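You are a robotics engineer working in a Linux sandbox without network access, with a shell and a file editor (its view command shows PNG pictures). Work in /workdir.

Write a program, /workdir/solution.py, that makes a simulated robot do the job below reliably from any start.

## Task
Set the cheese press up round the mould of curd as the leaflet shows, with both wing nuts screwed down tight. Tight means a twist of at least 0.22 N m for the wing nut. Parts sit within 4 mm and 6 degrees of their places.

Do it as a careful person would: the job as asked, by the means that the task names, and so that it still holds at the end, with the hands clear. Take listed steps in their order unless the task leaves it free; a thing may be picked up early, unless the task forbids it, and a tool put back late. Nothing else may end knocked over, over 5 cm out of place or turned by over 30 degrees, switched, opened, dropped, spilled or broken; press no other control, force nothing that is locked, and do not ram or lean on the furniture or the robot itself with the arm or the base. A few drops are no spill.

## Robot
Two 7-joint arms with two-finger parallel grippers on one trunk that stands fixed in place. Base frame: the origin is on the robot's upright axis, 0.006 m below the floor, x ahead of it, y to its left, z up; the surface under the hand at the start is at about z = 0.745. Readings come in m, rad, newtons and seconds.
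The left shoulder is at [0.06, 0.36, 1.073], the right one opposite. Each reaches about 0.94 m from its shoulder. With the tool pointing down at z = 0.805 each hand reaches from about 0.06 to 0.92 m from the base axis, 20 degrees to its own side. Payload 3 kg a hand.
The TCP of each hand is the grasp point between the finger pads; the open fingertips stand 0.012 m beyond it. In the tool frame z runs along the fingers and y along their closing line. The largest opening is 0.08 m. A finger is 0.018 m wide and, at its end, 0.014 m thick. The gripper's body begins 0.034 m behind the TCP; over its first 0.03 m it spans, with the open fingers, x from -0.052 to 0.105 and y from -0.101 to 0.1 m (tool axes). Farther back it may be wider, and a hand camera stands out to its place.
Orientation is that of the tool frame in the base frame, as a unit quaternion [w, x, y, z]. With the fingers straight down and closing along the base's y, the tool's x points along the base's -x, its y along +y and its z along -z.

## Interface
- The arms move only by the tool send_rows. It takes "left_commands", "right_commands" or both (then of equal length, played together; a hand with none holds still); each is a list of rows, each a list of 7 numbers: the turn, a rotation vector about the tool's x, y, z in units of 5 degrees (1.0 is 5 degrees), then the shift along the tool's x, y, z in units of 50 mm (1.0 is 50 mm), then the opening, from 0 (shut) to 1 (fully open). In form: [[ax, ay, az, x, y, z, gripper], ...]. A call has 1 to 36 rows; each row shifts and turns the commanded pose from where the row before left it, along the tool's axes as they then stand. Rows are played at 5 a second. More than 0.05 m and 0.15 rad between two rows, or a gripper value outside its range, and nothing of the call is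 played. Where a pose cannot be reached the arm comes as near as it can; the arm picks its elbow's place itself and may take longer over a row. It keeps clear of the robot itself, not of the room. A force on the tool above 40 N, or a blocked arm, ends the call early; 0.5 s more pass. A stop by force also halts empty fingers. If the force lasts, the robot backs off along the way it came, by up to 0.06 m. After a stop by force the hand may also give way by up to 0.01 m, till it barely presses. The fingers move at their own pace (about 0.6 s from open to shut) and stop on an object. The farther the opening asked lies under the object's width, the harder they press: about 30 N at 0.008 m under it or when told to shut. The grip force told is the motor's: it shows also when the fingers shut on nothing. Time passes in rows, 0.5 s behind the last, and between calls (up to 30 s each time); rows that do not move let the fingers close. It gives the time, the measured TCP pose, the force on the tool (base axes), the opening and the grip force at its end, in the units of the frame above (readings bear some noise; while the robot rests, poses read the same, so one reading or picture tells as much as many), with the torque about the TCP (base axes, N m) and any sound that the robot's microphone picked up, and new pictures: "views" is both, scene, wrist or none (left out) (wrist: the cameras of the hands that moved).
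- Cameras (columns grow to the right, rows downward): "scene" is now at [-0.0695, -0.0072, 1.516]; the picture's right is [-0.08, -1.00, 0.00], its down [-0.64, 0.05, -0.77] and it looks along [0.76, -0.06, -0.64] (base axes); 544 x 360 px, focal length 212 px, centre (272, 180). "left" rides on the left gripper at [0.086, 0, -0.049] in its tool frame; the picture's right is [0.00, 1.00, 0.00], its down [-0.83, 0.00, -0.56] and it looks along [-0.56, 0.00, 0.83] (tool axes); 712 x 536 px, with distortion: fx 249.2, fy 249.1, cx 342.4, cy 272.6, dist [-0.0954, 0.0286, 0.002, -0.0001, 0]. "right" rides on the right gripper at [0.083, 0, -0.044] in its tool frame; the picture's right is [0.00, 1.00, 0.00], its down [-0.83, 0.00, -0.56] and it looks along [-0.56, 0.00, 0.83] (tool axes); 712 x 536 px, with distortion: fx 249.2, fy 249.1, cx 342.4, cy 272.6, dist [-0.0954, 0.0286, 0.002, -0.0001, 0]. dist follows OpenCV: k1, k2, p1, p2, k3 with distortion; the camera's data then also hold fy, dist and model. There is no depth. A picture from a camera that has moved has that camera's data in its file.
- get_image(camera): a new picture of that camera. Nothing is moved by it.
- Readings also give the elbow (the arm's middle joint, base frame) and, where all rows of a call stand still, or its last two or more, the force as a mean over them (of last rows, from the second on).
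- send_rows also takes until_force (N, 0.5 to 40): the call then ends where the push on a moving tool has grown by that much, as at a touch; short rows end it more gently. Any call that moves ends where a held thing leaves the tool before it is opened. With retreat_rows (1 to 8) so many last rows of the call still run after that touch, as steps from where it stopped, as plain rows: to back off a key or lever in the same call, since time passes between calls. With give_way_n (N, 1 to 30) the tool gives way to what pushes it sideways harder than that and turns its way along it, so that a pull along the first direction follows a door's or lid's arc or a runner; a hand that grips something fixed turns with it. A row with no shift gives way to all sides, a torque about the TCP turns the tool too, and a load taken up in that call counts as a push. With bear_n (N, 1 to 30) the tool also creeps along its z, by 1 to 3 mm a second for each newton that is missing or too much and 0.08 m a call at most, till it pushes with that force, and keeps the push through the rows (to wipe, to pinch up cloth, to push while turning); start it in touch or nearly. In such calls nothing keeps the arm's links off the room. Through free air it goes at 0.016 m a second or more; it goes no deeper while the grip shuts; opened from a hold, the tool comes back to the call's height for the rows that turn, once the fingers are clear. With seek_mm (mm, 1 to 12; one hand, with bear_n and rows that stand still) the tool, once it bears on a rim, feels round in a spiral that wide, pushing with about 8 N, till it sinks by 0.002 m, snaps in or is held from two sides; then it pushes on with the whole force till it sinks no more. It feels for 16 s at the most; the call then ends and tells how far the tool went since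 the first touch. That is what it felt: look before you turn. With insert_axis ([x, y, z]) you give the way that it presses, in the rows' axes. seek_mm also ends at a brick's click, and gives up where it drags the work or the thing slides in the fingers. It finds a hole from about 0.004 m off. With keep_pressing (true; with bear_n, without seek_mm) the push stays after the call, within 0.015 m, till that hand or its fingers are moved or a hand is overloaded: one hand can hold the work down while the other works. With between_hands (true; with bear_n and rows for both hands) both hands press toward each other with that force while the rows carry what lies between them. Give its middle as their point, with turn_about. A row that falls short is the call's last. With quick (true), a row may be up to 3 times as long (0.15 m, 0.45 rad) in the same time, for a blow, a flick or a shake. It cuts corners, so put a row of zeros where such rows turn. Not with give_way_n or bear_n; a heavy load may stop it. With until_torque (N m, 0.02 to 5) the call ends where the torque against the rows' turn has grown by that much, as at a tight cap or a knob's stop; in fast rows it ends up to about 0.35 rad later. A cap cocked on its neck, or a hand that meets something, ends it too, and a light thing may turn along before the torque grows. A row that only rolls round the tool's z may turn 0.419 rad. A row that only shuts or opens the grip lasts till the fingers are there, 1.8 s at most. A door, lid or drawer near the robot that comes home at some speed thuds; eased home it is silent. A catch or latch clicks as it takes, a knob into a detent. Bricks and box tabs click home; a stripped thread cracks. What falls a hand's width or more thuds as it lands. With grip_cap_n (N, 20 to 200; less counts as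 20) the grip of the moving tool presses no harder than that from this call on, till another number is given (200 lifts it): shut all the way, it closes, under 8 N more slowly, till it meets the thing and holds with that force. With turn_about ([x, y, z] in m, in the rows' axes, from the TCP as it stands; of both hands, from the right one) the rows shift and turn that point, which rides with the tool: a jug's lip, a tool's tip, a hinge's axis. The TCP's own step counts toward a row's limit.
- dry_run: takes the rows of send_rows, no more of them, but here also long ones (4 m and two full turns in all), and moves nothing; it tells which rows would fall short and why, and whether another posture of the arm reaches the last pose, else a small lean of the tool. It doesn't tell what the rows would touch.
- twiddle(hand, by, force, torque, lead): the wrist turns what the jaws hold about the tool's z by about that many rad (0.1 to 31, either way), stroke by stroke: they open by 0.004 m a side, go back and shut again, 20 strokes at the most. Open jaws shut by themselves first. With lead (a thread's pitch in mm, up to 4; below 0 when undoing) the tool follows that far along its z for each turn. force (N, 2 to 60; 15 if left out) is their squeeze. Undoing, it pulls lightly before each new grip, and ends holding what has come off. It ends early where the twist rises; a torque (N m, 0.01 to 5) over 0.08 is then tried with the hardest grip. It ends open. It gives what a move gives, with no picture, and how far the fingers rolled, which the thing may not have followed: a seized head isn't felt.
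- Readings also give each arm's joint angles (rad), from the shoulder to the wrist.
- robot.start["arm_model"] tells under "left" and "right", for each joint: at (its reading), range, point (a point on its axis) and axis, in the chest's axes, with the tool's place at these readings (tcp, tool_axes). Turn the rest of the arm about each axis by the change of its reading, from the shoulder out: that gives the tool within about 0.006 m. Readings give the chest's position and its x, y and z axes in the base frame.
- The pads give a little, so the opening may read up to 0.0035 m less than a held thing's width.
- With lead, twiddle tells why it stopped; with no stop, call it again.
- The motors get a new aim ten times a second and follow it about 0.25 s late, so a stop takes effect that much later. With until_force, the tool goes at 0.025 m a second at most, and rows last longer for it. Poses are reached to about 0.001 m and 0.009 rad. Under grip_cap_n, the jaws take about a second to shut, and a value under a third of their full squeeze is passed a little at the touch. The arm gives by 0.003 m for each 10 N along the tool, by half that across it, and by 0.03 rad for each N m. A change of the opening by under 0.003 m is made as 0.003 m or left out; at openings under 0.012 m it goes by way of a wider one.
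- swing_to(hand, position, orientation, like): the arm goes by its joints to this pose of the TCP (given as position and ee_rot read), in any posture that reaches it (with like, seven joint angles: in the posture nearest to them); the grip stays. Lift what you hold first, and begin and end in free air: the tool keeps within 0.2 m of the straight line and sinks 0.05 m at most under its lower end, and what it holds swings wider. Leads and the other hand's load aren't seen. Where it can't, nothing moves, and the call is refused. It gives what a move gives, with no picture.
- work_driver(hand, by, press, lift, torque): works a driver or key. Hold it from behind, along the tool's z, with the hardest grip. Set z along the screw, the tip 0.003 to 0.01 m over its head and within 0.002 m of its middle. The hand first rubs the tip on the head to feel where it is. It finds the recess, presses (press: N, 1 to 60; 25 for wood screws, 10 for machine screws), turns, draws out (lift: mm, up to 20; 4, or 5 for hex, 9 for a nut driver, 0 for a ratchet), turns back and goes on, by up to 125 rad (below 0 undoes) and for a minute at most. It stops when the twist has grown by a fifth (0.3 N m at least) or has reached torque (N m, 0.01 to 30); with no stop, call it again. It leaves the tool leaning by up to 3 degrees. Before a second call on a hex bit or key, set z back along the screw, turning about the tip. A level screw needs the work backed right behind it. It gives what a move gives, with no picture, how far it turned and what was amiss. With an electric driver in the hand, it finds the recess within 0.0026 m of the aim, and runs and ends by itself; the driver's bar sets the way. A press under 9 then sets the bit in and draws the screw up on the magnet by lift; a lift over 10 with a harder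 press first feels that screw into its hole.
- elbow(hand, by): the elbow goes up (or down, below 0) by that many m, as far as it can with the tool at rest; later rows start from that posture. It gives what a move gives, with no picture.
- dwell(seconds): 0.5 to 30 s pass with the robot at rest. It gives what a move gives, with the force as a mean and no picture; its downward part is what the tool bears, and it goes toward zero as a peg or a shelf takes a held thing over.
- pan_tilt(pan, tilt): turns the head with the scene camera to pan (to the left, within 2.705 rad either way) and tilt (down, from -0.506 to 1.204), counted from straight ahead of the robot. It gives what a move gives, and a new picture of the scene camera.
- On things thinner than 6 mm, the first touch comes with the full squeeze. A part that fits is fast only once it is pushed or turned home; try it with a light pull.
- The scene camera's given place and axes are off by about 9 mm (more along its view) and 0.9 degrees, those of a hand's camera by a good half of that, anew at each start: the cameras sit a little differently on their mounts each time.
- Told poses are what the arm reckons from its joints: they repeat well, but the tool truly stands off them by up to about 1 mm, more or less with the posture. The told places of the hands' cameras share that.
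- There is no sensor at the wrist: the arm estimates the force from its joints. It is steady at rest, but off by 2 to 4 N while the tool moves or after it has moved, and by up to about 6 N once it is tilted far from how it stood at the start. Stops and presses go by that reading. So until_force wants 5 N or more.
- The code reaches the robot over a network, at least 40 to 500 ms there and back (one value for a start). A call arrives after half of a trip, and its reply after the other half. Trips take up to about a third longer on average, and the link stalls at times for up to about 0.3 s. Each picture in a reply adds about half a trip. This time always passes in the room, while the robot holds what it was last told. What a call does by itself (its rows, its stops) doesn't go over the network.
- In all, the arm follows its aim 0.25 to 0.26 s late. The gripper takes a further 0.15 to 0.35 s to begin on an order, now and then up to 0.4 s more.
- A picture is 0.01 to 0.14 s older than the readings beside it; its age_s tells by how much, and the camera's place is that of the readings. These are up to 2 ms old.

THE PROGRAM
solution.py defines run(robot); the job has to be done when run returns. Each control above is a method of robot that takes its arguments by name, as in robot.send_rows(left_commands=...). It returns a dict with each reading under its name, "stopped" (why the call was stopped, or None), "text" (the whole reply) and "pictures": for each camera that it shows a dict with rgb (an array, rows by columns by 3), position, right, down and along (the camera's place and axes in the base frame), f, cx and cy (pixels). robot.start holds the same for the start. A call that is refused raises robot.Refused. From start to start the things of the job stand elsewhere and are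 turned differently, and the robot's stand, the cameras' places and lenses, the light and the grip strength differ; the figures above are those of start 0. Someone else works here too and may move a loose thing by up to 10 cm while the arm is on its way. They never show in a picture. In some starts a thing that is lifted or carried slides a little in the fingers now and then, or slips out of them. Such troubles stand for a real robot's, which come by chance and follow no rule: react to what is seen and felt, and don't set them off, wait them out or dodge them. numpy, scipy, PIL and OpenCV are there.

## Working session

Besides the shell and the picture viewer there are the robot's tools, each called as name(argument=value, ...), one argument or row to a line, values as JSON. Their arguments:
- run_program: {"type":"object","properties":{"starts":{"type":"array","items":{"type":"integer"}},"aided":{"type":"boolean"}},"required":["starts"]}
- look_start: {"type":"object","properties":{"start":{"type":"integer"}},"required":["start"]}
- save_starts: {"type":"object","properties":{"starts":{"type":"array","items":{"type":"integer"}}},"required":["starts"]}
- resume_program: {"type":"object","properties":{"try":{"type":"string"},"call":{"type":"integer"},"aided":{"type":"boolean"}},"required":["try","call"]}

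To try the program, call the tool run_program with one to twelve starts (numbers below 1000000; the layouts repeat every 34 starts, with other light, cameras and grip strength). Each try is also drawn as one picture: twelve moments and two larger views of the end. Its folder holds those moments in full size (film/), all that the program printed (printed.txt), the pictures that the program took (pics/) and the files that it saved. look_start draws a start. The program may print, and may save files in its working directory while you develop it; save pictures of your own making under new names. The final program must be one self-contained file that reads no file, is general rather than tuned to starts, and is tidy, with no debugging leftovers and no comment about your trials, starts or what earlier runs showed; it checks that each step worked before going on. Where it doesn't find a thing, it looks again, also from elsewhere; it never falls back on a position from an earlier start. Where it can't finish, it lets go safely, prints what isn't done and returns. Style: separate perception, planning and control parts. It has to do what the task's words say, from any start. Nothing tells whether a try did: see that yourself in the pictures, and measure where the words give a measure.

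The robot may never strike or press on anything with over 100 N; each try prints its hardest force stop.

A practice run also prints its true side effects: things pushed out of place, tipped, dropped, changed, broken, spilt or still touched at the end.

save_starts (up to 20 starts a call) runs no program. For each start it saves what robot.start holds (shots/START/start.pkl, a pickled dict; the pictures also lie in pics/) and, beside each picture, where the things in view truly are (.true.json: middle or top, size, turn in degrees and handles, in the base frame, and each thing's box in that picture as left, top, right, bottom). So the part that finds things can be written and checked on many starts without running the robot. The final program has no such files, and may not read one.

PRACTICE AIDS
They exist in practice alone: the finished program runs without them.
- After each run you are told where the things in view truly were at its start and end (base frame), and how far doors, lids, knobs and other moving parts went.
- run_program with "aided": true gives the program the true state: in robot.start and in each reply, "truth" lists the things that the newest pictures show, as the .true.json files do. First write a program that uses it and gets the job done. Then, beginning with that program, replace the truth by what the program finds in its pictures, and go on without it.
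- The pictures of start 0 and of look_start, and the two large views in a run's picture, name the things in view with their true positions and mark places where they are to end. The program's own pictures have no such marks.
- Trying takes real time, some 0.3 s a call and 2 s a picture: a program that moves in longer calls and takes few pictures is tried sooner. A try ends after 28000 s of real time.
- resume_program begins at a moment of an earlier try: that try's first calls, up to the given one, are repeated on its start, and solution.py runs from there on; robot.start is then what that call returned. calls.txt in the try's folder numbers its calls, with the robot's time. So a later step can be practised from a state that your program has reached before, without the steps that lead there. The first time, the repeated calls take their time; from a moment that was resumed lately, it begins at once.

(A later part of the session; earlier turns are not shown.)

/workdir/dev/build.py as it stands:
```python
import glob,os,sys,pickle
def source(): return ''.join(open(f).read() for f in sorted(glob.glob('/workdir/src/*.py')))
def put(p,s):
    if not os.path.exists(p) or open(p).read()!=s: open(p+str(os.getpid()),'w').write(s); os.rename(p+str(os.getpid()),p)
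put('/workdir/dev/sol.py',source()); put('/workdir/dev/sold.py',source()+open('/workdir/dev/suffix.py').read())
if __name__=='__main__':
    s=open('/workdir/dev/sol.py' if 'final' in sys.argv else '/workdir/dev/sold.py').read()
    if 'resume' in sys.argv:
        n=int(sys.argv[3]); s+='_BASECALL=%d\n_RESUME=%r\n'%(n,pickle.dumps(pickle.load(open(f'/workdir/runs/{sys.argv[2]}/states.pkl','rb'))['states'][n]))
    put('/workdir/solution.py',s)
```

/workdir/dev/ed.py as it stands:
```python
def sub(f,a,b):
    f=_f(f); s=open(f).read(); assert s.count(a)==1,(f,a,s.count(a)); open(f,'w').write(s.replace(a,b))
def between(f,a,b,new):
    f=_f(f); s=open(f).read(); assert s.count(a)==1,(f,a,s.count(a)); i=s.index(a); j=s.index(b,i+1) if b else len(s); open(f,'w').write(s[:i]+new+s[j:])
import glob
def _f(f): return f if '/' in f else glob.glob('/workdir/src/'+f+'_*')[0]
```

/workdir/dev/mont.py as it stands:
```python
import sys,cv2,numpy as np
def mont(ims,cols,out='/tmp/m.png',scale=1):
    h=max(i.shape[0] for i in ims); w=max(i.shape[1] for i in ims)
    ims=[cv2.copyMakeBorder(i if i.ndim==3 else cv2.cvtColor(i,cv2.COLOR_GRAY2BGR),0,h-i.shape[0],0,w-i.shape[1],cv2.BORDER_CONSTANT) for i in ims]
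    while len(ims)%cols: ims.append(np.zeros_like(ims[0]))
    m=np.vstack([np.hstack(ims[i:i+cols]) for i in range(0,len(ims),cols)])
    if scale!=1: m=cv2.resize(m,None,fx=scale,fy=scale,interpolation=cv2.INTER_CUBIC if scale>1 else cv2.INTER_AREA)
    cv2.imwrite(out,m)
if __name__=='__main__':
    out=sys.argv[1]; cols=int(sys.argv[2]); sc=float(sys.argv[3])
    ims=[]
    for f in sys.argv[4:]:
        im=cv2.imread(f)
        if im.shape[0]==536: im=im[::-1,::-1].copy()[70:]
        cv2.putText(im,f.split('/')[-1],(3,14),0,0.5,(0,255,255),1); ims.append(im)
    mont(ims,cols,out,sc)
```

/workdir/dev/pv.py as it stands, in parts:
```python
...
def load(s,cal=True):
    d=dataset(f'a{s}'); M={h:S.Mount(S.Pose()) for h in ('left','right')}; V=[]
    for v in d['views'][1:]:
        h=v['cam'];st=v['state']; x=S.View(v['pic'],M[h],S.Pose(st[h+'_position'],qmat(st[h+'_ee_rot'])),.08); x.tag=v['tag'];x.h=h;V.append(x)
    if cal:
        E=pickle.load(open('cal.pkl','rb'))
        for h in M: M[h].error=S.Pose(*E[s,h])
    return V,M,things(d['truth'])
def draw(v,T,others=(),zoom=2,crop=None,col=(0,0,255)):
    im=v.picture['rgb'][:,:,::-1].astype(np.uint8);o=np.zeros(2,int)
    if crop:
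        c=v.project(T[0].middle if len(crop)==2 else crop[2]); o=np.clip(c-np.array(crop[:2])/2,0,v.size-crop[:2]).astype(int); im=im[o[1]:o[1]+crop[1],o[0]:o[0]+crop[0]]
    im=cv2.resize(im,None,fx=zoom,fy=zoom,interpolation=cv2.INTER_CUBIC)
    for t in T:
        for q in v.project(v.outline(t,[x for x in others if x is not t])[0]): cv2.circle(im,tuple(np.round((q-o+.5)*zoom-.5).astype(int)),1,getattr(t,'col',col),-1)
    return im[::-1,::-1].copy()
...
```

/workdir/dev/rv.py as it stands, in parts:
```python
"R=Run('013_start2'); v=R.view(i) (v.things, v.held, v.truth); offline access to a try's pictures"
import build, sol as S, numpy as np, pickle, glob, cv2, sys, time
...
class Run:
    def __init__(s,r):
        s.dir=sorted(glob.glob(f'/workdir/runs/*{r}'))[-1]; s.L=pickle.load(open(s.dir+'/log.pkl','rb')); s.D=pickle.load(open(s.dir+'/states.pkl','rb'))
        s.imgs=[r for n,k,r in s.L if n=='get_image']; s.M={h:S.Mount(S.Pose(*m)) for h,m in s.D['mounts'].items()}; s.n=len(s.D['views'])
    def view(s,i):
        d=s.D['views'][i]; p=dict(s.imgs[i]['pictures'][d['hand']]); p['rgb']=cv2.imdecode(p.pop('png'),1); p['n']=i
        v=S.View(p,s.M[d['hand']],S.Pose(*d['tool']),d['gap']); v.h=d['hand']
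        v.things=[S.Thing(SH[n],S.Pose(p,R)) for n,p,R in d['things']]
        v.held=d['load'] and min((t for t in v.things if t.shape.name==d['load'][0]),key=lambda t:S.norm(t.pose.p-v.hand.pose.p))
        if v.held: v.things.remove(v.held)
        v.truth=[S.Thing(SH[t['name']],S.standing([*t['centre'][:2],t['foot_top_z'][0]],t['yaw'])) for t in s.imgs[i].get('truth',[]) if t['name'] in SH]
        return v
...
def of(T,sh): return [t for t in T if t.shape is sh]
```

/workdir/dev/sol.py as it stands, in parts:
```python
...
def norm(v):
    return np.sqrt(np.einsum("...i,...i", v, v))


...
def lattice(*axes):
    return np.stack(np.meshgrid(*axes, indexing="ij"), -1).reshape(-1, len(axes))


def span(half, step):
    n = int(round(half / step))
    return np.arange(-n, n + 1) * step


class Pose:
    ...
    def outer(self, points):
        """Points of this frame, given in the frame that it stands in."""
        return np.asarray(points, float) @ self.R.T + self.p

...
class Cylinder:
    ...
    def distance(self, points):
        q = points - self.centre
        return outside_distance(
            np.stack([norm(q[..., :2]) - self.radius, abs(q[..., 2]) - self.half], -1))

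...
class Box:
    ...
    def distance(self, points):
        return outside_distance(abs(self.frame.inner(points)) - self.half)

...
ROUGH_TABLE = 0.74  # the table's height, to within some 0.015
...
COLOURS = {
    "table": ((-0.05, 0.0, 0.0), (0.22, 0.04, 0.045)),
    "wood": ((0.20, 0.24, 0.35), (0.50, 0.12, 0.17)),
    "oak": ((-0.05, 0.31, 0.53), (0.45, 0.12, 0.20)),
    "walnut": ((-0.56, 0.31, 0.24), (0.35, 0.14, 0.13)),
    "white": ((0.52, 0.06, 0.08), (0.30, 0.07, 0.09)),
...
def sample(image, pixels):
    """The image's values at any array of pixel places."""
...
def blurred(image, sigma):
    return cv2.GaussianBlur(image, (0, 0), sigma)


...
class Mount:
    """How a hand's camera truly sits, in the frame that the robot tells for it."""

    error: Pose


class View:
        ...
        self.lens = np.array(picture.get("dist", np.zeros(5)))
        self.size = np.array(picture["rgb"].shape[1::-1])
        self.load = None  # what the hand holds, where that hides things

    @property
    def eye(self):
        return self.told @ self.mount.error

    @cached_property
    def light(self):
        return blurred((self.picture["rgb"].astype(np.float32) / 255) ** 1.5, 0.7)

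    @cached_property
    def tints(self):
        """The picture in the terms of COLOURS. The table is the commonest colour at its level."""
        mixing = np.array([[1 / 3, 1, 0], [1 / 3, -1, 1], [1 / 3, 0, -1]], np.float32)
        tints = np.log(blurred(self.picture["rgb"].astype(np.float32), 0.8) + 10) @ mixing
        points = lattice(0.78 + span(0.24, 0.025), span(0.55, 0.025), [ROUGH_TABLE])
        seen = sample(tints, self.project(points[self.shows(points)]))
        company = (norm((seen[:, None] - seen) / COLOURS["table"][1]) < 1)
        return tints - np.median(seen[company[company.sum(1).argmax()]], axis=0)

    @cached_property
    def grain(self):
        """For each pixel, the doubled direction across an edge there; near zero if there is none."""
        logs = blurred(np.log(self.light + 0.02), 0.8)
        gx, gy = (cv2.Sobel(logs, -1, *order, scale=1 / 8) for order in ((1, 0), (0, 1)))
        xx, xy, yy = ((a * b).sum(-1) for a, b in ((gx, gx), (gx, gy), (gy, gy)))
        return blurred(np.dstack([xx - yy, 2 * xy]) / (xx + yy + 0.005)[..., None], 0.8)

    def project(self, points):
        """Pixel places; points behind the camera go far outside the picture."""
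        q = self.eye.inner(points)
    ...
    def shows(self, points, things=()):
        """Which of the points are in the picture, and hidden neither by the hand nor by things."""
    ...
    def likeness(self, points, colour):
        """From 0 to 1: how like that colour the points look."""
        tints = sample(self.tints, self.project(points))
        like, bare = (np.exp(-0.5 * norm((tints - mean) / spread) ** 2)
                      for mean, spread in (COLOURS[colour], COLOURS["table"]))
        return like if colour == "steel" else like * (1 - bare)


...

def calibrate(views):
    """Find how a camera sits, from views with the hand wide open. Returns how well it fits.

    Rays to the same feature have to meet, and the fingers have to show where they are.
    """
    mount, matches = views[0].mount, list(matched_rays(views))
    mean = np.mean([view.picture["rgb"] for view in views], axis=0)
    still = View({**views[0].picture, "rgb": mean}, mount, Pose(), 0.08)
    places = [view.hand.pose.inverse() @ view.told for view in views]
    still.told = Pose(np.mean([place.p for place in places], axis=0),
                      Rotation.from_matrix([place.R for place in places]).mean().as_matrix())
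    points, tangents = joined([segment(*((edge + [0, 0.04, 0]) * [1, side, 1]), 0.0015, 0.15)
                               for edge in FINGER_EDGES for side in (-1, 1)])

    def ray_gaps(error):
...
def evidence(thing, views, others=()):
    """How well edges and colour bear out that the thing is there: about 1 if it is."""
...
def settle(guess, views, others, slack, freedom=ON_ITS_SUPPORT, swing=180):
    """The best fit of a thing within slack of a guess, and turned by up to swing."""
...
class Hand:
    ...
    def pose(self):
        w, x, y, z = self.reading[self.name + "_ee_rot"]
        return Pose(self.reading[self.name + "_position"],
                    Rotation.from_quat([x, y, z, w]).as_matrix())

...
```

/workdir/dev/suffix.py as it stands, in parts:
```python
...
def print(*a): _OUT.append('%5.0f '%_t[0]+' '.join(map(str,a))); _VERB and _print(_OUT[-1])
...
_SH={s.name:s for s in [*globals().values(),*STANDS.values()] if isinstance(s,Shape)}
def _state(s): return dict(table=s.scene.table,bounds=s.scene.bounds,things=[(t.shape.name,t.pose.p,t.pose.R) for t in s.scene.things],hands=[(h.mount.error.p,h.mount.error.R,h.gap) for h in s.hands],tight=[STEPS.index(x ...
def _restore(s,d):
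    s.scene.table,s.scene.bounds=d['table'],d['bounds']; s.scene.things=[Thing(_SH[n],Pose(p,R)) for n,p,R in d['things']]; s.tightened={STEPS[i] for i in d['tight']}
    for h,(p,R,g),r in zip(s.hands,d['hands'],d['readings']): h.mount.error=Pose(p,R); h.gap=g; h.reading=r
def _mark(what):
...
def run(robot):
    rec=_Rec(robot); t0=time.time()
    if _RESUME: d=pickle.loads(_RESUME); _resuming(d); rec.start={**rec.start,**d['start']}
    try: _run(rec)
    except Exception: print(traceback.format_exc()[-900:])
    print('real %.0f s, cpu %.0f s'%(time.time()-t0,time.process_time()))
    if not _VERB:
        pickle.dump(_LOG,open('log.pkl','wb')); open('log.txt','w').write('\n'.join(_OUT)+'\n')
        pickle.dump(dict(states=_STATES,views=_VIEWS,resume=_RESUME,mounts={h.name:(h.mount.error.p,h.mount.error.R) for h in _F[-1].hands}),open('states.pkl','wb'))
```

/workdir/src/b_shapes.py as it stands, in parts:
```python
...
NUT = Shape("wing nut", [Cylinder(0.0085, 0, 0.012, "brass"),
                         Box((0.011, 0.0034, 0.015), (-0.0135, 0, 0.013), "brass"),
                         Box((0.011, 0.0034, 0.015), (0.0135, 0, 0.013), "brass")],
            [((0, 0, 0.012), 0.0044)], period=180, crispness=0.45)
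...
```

View /tmp/m.png

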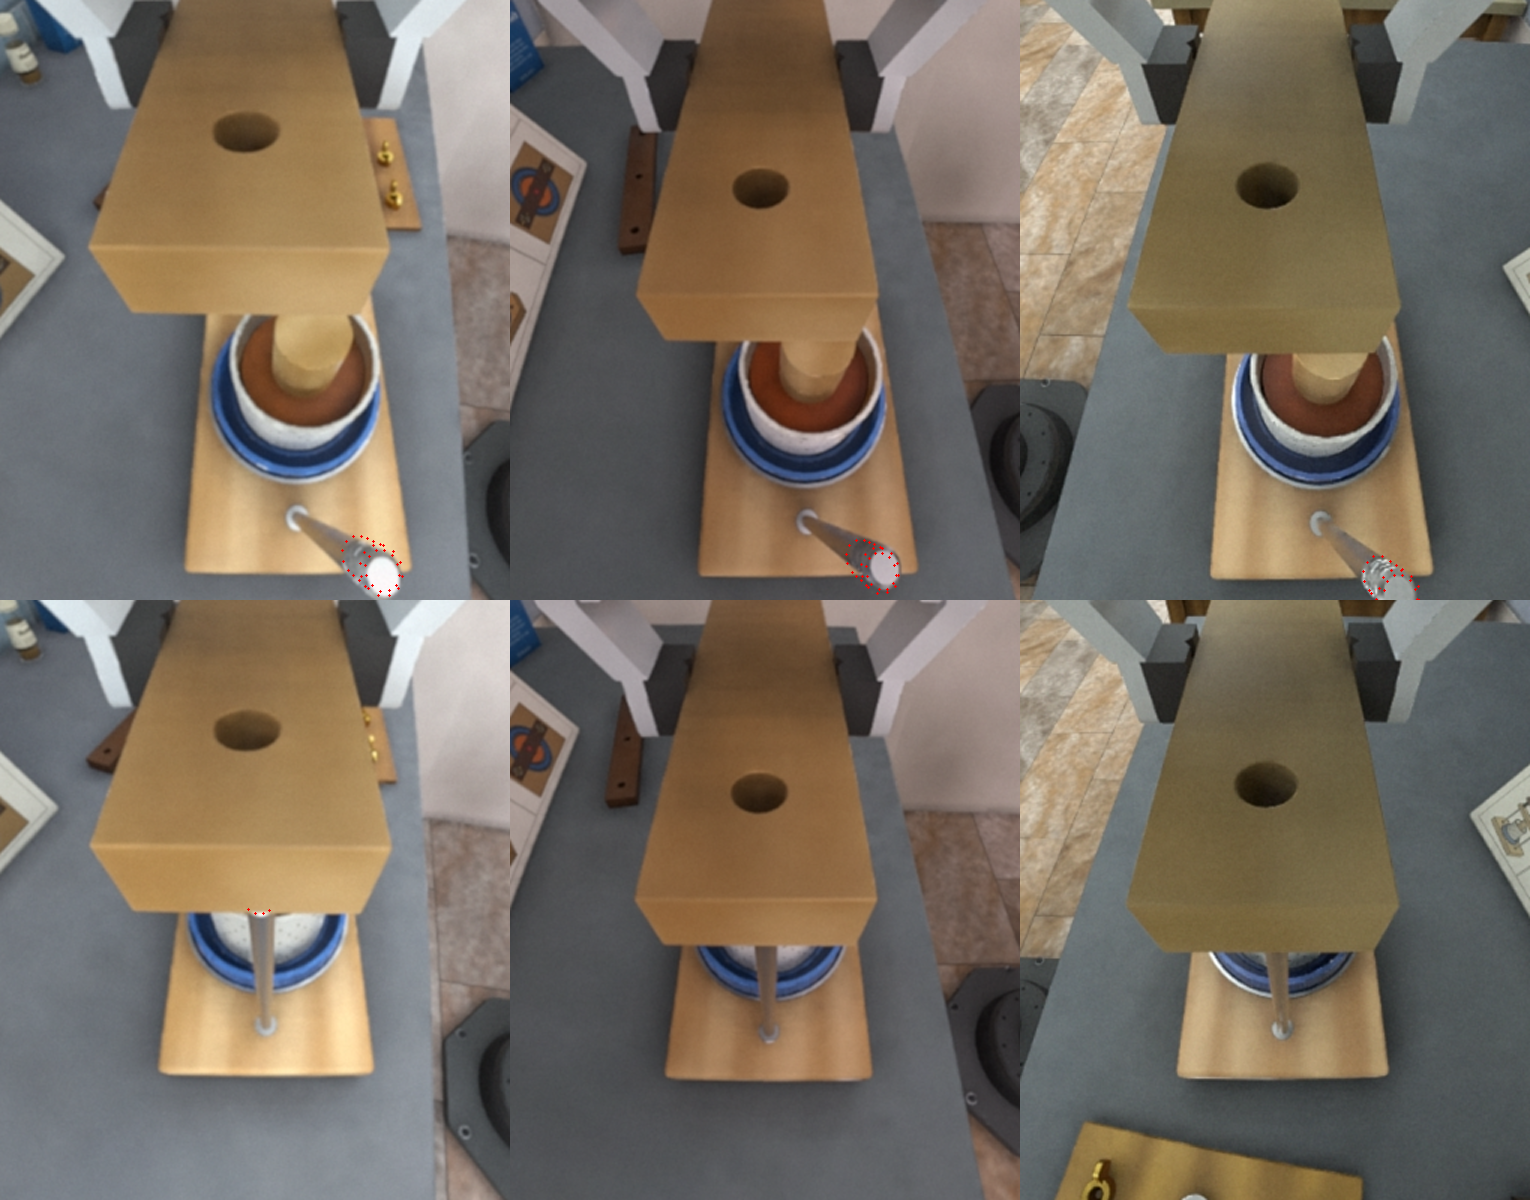

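```bash
cd /workdir/dev && python - <<'E'
from rv import *
mix=np.array([[1/3,1,0],[1/3,-1,1],[1/3,0,-1]],np.float32)
for r in ('013_start1','013_start2','013_start3','013_start4'):
    R=Run(r); O={'left':[],'right':[]}; bad=[]
    for i in range(min(R.n,88)):
        v=R.view(i); raw=np.log(S.blurred(v.picture['rgb'].astype(np.float32),.8)+10)@mix; ref=(raw-v.tints)[0,0]
        T=R.view(max(i,13)).things if R.n>45 else R.view(R.n-1).things; v.load=v.held
        b=of(T,S.BASE)[0]; pts=S.lattice(b.pose.p[0]+np.arange(-.06,.25,.01),b.pose.p[1]+S.span(.42,.01),[b.pose.p[2]])
        pts=pts[np.min([t.distance(pts) for t in T],0)>.02]; pts=pts[v.shows(pts,T)]
        if len(pts)<20: continue
        t=np.median(S.sample(raw,v.project(pts)),0); O[v.h].append(t)
        if S.norm((t-ref)/[.22,.04,.045])>1: bad.append((i,(ref-t).round(2).tolist()))
    for h in O: print(r,h,len(O[h]),np.mean(O[h],0),np.std(O[h],0),np.ptp(O[h],axis=0))
    print('  bad',[(i,np.array(b)) for i,b in bad])
E
```

```text
013_start1 left 76 [ 4.89 -0.04 -0.05] [0.07 0.   0.  ] [0.32 0.01 0.02]
013_start1 right 8 [ 4.94 -0.04  0.  ] [0.05 0.   0.  ] [0.17 0.   0.  ]
  bad [(70, array([0.01, 0.26, 0.45])), (78, array([-0.  ,  0.27,  0.45])), (79, array([-0.04,  0.26,  0.44])), (86, array([-0.02,  0.27,  0.45]))]
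013_start2 left 43 [ 4.52 -0.02 -0.03] [0.06 0.01 0.01] [0.24 0.03 0.05]
013_start2 right 8 [ 4.51 -0.06 -0.07] [0.06 0.   0.  ] [0.18 0.01 0.01]
  bad [(49, array([0.08, 0.32, 0.45])), (50, array([0.09, 0.32, 0.43])), (51, array([0.08, 0.32, 0.45]))]
013_start3 left 38 [ 4.52 -0.07 -0.  ] [0.05 0.   0.  ] [0.23 0.02 0.02]
013_start3 right 49 [ 4.63 -0.07 -0.02] [0.13 0.   0.  ] [0.5  0.02 0.03]
  bad [(61, array([ 0.33, -0.  , -0.01])), (64, array([ 0.24, -0.  , -0.  ])), (66, array([ 0.33,  0.  , -0.01]))]
013_start4 left 15 [ 4.61 -0.03 -0.05] [0.06 0.   0.  ] [0.21 0.   0.01]
013_start4 right 24 [ 4.6  -0.04 -0.05] [0.06 0.   0.  ] [0.25 0.   0.01]
  bad []
```

```bash
cd /workdir/dev && python - <<'E'
from ed import *
between('c','''    @cached_property
    def tints(self):''','''    @cached_property
    def grain''','''    @cached_property
    def tints(self):
        """The picture's brightness, red over green, and green over blue, as logarithms."""
        mixing = np.array([[1 / 3, 1, 0], [1 / 3, -1, 1], [1 / 3, 0, -1]], np.float32)
        return np.log(blurred(self.picture["rgb"].astype(np.float32), 0.8) + 10) @ mixing

    def table_tints(self):
        points = lattice(0.78 + span(0.24, 0.025), span(0.55, 0.025), [ROUGH_TABLE])
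        return sample(self.tints, self.project(points[self.shows(points)]))

    @cached_property
    def grey(self):
        """The table's tint in this picture, whose exposure differs a little from the others'."""
        seen = np.vstack([self.table_tints(), np.tile(self.mount.grey, (15, 1))])
        return np.median(seen[norm((seen - self.mount.grey) / COLOURS["table"][1]) < 1.5], axis=0)

''')
sub('c',"        tints = sample(self.tints, self.project(points))\n","        tints = sample(self.tints, self.project(points)) - self.grey\n")
sub('c','''    """How a hand's camera truly sits, in the frame that the robot tells for it."""

    error: Pose
''','''    """What is peculiar to a hand's camera."""

    error: Pose  # how it truly sits, in the frame that the robot tells for it
    grey: np.ndarray = None  # the tint that it gives the table
''')
sub('c','''def calibrate(views):''','''def commonest_tint(views):
    seen = np.vstack([view.table_tints() for view in views])[::len(views)]
    company = norm((seen[:, None] - seen) / COLOURS["table"][1]) < 1
    return np.median(seen[company[company.sum(1).argmax()]], axis=0)


def calibrate(views):''')
sub('c',"    mean = np.mean([view.picture","    mount.grey = commonest_tint(views)\n    mean = np.mean([view.picture")
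sub('/workdir/dev/rv.py',"; s.n=len(s.D['views'])","; s.n=len(s.D['views'])\n        for h,m in s.M.items(): m.grey=s.D['greys'][h] if 'greys' in s.D else S.commonest_tint([v for v in map(s.view,range(10)) if v.h==h])")
sub('/workdir/dev/pv.py',"    return V,M,things","    for h in M: M[h].grey=S.commonest_tint([v for v in V if v.h==h and v.tag=='survey'])\n    return V,M,things")
f='/workdir/dev/suffix.py'
sub(f,"h.mount.error.R,h.gap) for","h.mount.error.R,h.gap,h.mount.grey) for")
sub(f,"for h,(p,R,g),r in zip(s.hands,d['hands'],d['readings']): ","for h,(p,R,g,y),r in zip(s.hands,d['hands'],d['readings']): h.mount.grey=y; ")
sub(f,"resume=_RESUME,","resume=_RESUME,greys={h.name:h.mount.grey for h in _F[-1].hands},")
E
python - <<'E'
from rv import *
R=Run('013_start4'); V=[R.view(i) for i in (10,11,12)]; ims=[]
T=R.view(R.n-1).things; oth=[t for t in T if t.shape is not S.NUT]
for t in of(V[0].truth,S.NUT):
    f=S.settle(t,V,oth,.004); print((f.pose.p-t.pose.p)*1000,f.pose.yaw-t.pose.yaw,S.evidence(f,V,oth),[round(float(v.likeness(f.pose.outer(S.NUT.core),'brass').mean()),2) for v in V],[np.median(S.sample(v.tints,v.project(f.pose.outer(S.NUT.core))),0)-v.grey for v in V[:1]])
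    ims+=[draw(v,[f],oth,5,crop=(70,56)) for v in V]+[draw(V[0],[],oth,5,crop=(70,56,f.middle))]
mont(ims,4)
E
```

```text
[ 0.34 -0.36  0.  ] 179.51811685831626 0.9865234601400125 [0.19, 0.34, 0.28] [array([-0.15,  0.25,  1.34], dtype=float32)]
[0.24 0.19 0.  ] -0.061351072927038786 0.8456452856052239 [0.14, 0.19, 0.21] [array([-0.23,  0.31,  1.46], dtype=float32)]
```

View /tmp/m.png

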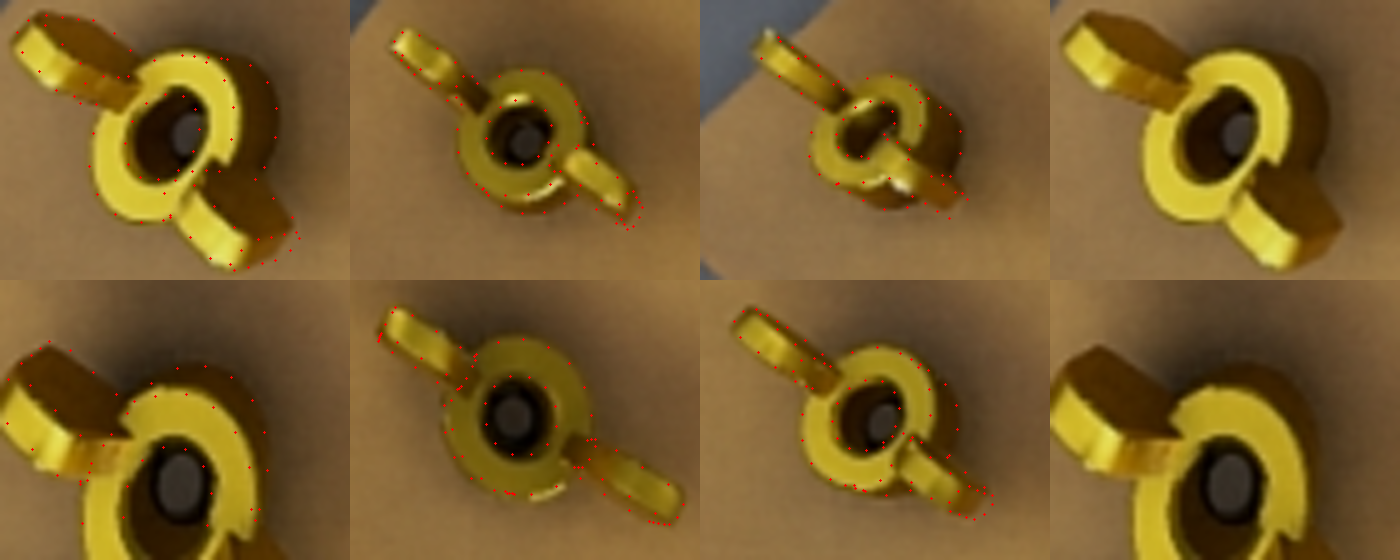

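```bash
cd /workdir && wc -l src/*.py && cat src/a_geometry.py src/b_shapes.py
```

```text
  295 src/a_geometry.py
   85 src/b_shapes.py
  305 src/c_vision.py
  204 src/d_scene.py
  443 src/e_planning.py
  391 src/f_control.py
 1723 total
"""Set the cheese press up round the mould of curd, in the order of its leaflet.

Tray, mould, follower, pusher, pressure bar, springs, top bar, washers, wing nuts, gauge pin.

The file has five parts: geometry, the shapes of the things, perception, planning and control.
Lengths are in metres and angles in degrees, unless a name says otherwise.
"""
import heapq
import itertools
from dataclasses import dataclass, replace
from functools import cached_property

import cv2
import numpy as np
from scipy.optimize import differential_evolution, least_squares
from scipy.spatial.transform import Rotation

# =====================================================================================
# Geometry
# =====================================================================================

X, Y, Z = np.eye(3)


def first(pair):
    return pair[0]


def norm(v):
    return np.sqrt(np.einsum("...i,...i", v, v))


def unit(v):
    return v / np.maximum(norm(v), 1e-12)[..., None]


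def cross(a, b):
    return np.array([a[1] * b[2] - a[2] * b[1], a[2] * b[0] - a[0] * b[2], a[0] * b[1] - a[1] * b[0]])


def flat(v):
    """The level part of a vector."""
    return v * [1.0, 1.0, 0.0]


def spin(vector):
    return cv2.Rodrigues(np.array(vector, float))[0]


def turn(axis, degrees):
    return spin(np.radians(degrees) * np.asarray(axis, float))


def rotvec(matrix):
    return Rotation.from_matrix(matrix).as_rotvec()


def bearing(v):
    return float(np.degrees(np.arctan2(v[1], v[0])))


def heading(degrees):
    return np.array([np.cos(np.radians(degrees)), np.sin(np.radians(degrees)), 0.0])


def wrap(degrees, period=360.0):
    return (degrees + period / 2) % period - period / 2


def angle_between(a, b):
    return float(np.degrees(np.arccos(np.clip(unit(a) @ unit(b), -1, 1))))


def aligning(a, b):
    """The smallest rotation that takes direction a to direction b."""
    return turn(unit(cross(a, b)), angle_between(a, b))


def lattice(*axes):
    return np.stack(np.meshgrid(*axes, indexing="ij"), -1).reshape(-1, len(axes))


def span(half, step):
    n = int(round(half / step))
    return np.arange(-n, n + 1) * step


class Pose:
    """A frame: its origin p and its axes, the columns of R."""

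    def __init__(self, p=(0, 0, 0), R=None):
        self.p = np.array(p, float)
        self.R = np.eye(3) if R is None else R

    def __matmul__(self, other):
        return Pose(self.p + self.R @ other.p, self.R @ other.R)

    def __add__(self, shift):
        return Pose(self.p + shift, self.R)

    def inverse(self):
        return Pose(-self.R.T @ self.p, self.R.T)

    def outer(self, points):
        """Points of this frame, given in the frame that it stands in."""
        return np.asarray(points, float) @ self.R.T + self.p

    def inner(self, points):
        return (np.asarray(points, float) - self.p) @ self.R

    def turned(self, rotation, about):
        return Pose(about + rotation @ (self.p - about), rotation @ self.R)

    def toward(self, other, share):
        return Pose(self.p + share * (other.p - self.p),
                    self.R @ spin(share * rotvec(self.R.T @ other.R)))

    def angle_to(self, other):
        return float(np.degrees(norm(rotvec(self.R.T @ other.R))))

    @property
    def yaw(self):
        return bearing(self.R[:, 0])

    @property
    def tilt(self):
        return angle_between(self.R[:, 2], Z)


def standing(point, yaw=0.0):
    return Pose(point, turn(Z, yaw))


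def segment(a, b, spacing, trim=0.05):
    """Points along a straight edge, with their tangents."""
    count = int(np.clip(norm(b - a) / spacing, 2, 40))
    shares = trim + (1 - 2 * trim) * (np.arange(count) + 0.5) / count
    return a + shares[:, None] * (b - a), np.tile(unit(b - a), (count, 1))


def circle(centre, radius, spacing):
    """Points along a level circle, with their tangents."""
    count = int(np.clip(2 * np.pi * radius / spacing, 12, 90))
    a = 2 * np.pi * (np.arange(count) + 0.5) / count
    out = np.stack([np.cos(a), np.sin(a), 0 * a], -1)
    return centre + radius * out, np.cross(Z, out)


def joined(pieces):
    return tuple(np.concatenate(column) for column in zip(*pieces))


def slab_crossing(start, step, half):
    """Where the lines start + t * step enter and leave the band within +-half."""
    step = np.where(abs(step) < 1e-12, 1e-12, step)
    a, b = (-half - start) / step, (half - start) / step
    return np.minimum(a, b), np.maximum(a, b)


def outside_distance(excess):
    """Signed distance to a solid, from how far a point lies beyond it along each axis."""
    return norm(np.maximum(excess, 0)) + np.minimum(excess.max(-1), 0)


class Cylinder:
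    """An upright cylinder. One without a colour is not looked for in pictures."""

    def __init__(self, radius, low, high, colour=None, x=0.0, y=0.0):
        self.radius, self.half, self.colour = radius, (high - low) / 2, colour
        self.centre = np.array([x, y, (low + high) / 2])

    def distance(self, points):
        q = points - self.centre
        return outside_distance(
            np.stack([norm(q[..., :2]) - self.radius, abs(q[..., 2]) - self.half], -1))

    def crossing(self, eye, points, grow):
        o, d = eye - self.centre, points - eye
        a = (d[..., :2] ** 2).sum(-1) + 1e-14
        b = d[..., :2] @ o[:2] / a
        root = np.sqrt(np.maximum(b * b - (o[:2] @ o[:2] - (self.radius + grow) ** 2) / a, 0))
        enter, leave = slab_crossing(o[2], d[..., 2], self.half + grow)
        return np.maximum(enter, -b - root), np.minimum(leave, -b + root)

    def edges(self, eye, spacing):
        up = self.half * Z
        found = [circle(self.centre + s * up, self.radius, spacing) for s in (-1, 1)]
        away = flat(eye - self.centre)
        if norm(away) > 1.5 * self.radius:
            opening = np.degrees(np.arccos(self.radius / norm(away)))
            for s in (-1, 1):
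                side = self.centre + self.radius * heading(bearing(away) + s * opening)
                found.append(segment(side - up, side + up, spacing))
        return found

    def skin(self, spacing):
        levels = np.linspace(-self.half, self.half, int(2 * self.half / spacing) + 2)
        return np.vstack([circle(self.centre + z * Z, self.radius, spacing)[0] for z in levels])


class Box:
    """A box round a frame's origin. One without a colour is not looked for in pictures."""

    def __init__(self, size, centre, colour=None, R=None):
        self.half, self.frame, self.colour = np.array(size) / 2, Pose(centre, R), colour

    def distance(self, points):
        return outside_distance(abs(self.frame.inner(points)) - self.half)

    def crossing(self, eye, points, grow):
        o = self.frame.inner(eye)
        enter, leave = slab_crossing(o, self.frame.inner(points) - o, self.half + grow)
        return enter.max(-1), leave.min(-1)

    def corner_pairs(self):
        for axis, signs in itertools.product(range(3), lattice([-1, 1], [-1, 1])):
            yield [self.frame.outer(np.insert(signs, axis, end) * self.half) for end in (-1, 1)]

    def edges(self, eye, spacing):
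        return [segment(a, b, spacing) for a, b in self.corner_pairs() if norm(b - a) > spacing]

    def skin(self, spacing):
        return np.unique(np.vstack([np.linspace(a, b, int(norm(b - a) / spacing) + 2)
                                    for a, b in self.corner_pairs()]), axis=0)


class Shape:
    """Solids, and level rings (centre, radius) that show on them, in a thing's own frame.

    That frame has its origin under the middle of the thing, z up and x along it.
    """

    def __init__(self, name, solids, rings=(), period=0, mark=None, crispness=0.8):
        self.name, self.solids, self.rings = name, solids, rings
        self.crispness = crispness  # the share of its outline that shows as edges in a picture
        self.mark = mark or solids[0]  # the solid whose colour gives the thing away
        alike = [s for s in solids[1:] if s.colour == self.mark.colour]
        skins = [s.skin(0.01) for s in (self.mark, *alike)]
        self.core = np.vstack([0.8 * skin + 0.2 * skin.mean(0) for skin in skins])
        self.period = period  # the turn after which it looks the same; 0 if it is round
        self.skin = np.vstack([s.skin(0.015) for s in solids])
        self.height = self.skin[:, 2].max()
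        self.middle = self.height / 2 * Z
        self.extent = norm(self.skin - self.middle).max()

    def distance(self, points):
        return np.min([s.distance(points) for s in self.solids], axis=0)

    def hides(self, eye, points, grow, upto=1.0, coloured=None):
        """Which of the sight lines from the eye to the points pass through the solids."""
        hidden = np.zeros(points.shape[:-1], bool)
        for solid in self.solids:
            if coloured in (None, bool(solid.colour)):
                enter, leave = solid.crossing(eye, points, grow)
                hidden |= np.maximum(enter, 0) < np.minimum(leave, upto)
        return hidden

    def outline(self, eye, spacing):
        """Points and tangents of the edges that an eye at this place sees."""
        pieces = [e for s in self.solids if s.colour for e in s.edges(eye, spacing)]
        pieces += [circle(np.array(centre), radius, spacing) for centre, radius in self.rings]
        points, tangents = joined(pieces)
        seen = ~(self.hides(eye, points, -0.0001, coloured=True)
                 | self.hides(eye, points, 0.0008, upto=0.98, coloured=False))
        return points[seen], tangents[seen]


@dataclass(eq=False)
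class Thing:
    shape: Shape
    pose: Pose

    @property
    def middle(self):
        return self.pose.outer(self.shape.middle)

    @property
    def skin(self):
        return self.pose.outer(self.shape.skin)

    def at(self, pose):
        return Thing(self.shape, pose)

    def distance(self, points):
        return self.shape.distance(self.pose.inner(points))

    def hides(self, eye, points, grow, upto=1.0, coloured=None):
        return self.shape.hides(self.pose.inner(eye), self.pose.inner(points), grow, upto, coloured)


def same_looks(shape, pose):
    """The poses in which a part looks and fits as it does in this one."""
    return [pose @ standing((0, 0, 0), yaw) for yaw in range(0, 360, shape.period or 15)]


# =====================================================================================
# The shapes of the things
# =====================================================================================

ROD_X = 0.088
ROD_TOP = 0.246
BASE_TOP = 0.030
BOARD_TOP = 0.008
PEDESTAL_TOP = 0.018
PAD_MIDDLE = 0.005  # beyond the TCP


def bar_shape(name, height, colour, holes):
    return Shape(name, [Box((0.22, 0.036, height), (0, 0, height / 2), colour)],
                 [((x, 0, height), 0.0046) for x in holes], period=180)


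BASE = Shape("press base", [Box((0.238, 0.148, 0.0278), (0, 0, BASE_TOP / 2), "wood"),
                            Cylinder(0.004, BASE_TOP, ROD_TOP, x=-ROD_X),
                            Cylinder(0.004, BASE_TOP, ROD_TOP, x=ROD_X)], period=180)
THREADS = Shape("rods", [Cylinder(0.004, ROD_TOP - 0.020, ROD_TOP - 0.0008, "steel", x=x)
                         for x in (-ROD_X, ROD_X)],
                [((x, 0, ROD_TOP), 0.0032) for x in (-ROD_X, ROD_X)], period=180)
IRONWORK = Shape("rods and ring",
                 [Cylinder(radius, BASE_TOP, top, "steel", x=x) for x in (-ROD_X, ROD_X)
                  for radius, top in ((0.004, ROD_TOP - 0.0008), (0.008, BASE_TOP + 0.0015))],
                 [*THREADS.rings, ((0, 0, 0.036), 0.0675)], period=180)
BOARD = Shape("fittings board", [Box((0.199, 0.199, 0.0074), (0, 0, BOARD_TOP / 2), "oak")],
              period=90)
LEAFLET = Shape("leaflet", [Box((0.42, 0.002, 0.297), (0, -0.028, 0.1325), "white",
                                turn(X, -27))],
                period=360, mark=Box((0.42, 0.02, 0.01), (0, -0.085, 0.005), "white"))
TRAY = Shape("whey tray", [Cylinder(0.0618, 0.0005, 0.0235, "blue")], [((0, 0, 0.0235), 0.0582)])
MOULD = Shape("cheese mould", [Cylinder(0.045, 0, 0.080, "cream")], [((0, 0, 0.080), 0.042)])
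FOLLOWER = Shape("follower disc", [Cylinder(0.0401, 0.0005, 0.0095, "orange"),
                                   Cylinder(0.0108, 0.0095, 0.0316, "orange")])
PUSHER = Shape("pusher block", [Cylinder(0.020, 0, 0.060, "wood")])
PRESSURE_BAR = bar_shape("pressure bar", 0.018, "wood", (-ROD_X, ROD_X))
TOP_BAR = bar_shape("top bar", 0.016, "walnut", (-ROD_X, 0, ROD_X))
BARS = (PRESSURE_BAR, TOP_BAR)
SPRING = Shape("press spring", [Cylinder(0.0093, 0, 0.040, "green")], crispness=0.62)
WASHER = Shape("steel washer", [Cylinder(0.011, 0, 0.003, "steel")], [((0, 0, 0.003), 0.0046)])
NUT = Shape("wing nut", [Cylinder(0.0085, 0, 0.012, "brass"),
                         Box((0.011, 0.0034, 0.015), (-0.0135, 0, 0.013), "brass"),
                         Box((0.011, 0.0034, 0.015), (0.0135, 0, 0.013), "brass")],
            [((0, 0, 0.012), 0.0044)], period=180, crispness=0.45)
PIN = Shape("gauge pin", [Cylinder(0.0079, 0.0683, 0.0817, "red"),
                          Cylinder(0.0035, 0, 0.068, "brass")], crispness=0.42)
FENCE = Shape("end of the known room", [Box((0.8, 0.2, 1.0), (0, -0.1, 0.5))])
STANDS = {PIN: Shape("socket", [Cylinder(0.010, 0, 0.026)]),
          SPRING: Shape("peg", [Cylinder(0.004, 0, 0.026)]),
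          WASHER: Shape("pedestal", [Cylinder(0.007, -0.010, -0.001), Cylinder(0.002, 0, 0.005)])}


@dataclass(frozen=True)
class Step:
    """A part's place in the press."""

    shape: Shape
    x: float  # along the base
    level: float  # of the part's foot above the table
    entry: float  # the level from which it has to be let straight down
    guide: Shape  # what it is aimed by
    guide_level: float = 0.0

    def place(self, base_pose):
        return base_pose @ Pose((self.x, 0, self.level))


def on_both_rods(shape, level):
    return [Step(shape, x, level, ROD_TOP, THREADS) for x in (-ROD_X, ROD_X)]


STEPS = [Step(TRAY, 0, 0.031, 0.039, IRONWORK),
         Step(MOULD, 0, 0.035, 0.055, TRAY, 0.031),
         Step(FOLLOWER, 0, 0.085, 0.115, MOULD, 0.035),
         Step(PUSHER, 0, 0.095, 0.117, FOLLOWER, 0.085),
         Step(PRESSURE_BAR, 0, 0.155, ROD_TOP, THREADS),
         *on_both_rods(SPRING, 0.173),
         Step(TOP_BAR, 0, 0.213, ROD_TOP, THREADS),
         *on_both_rods(WASHER, 0.229),
         *on_both_rods(NUT, 0.239),
         Step(PIN, 0, 0.173, 0.229, TOP_BAR, 0.213)]
```

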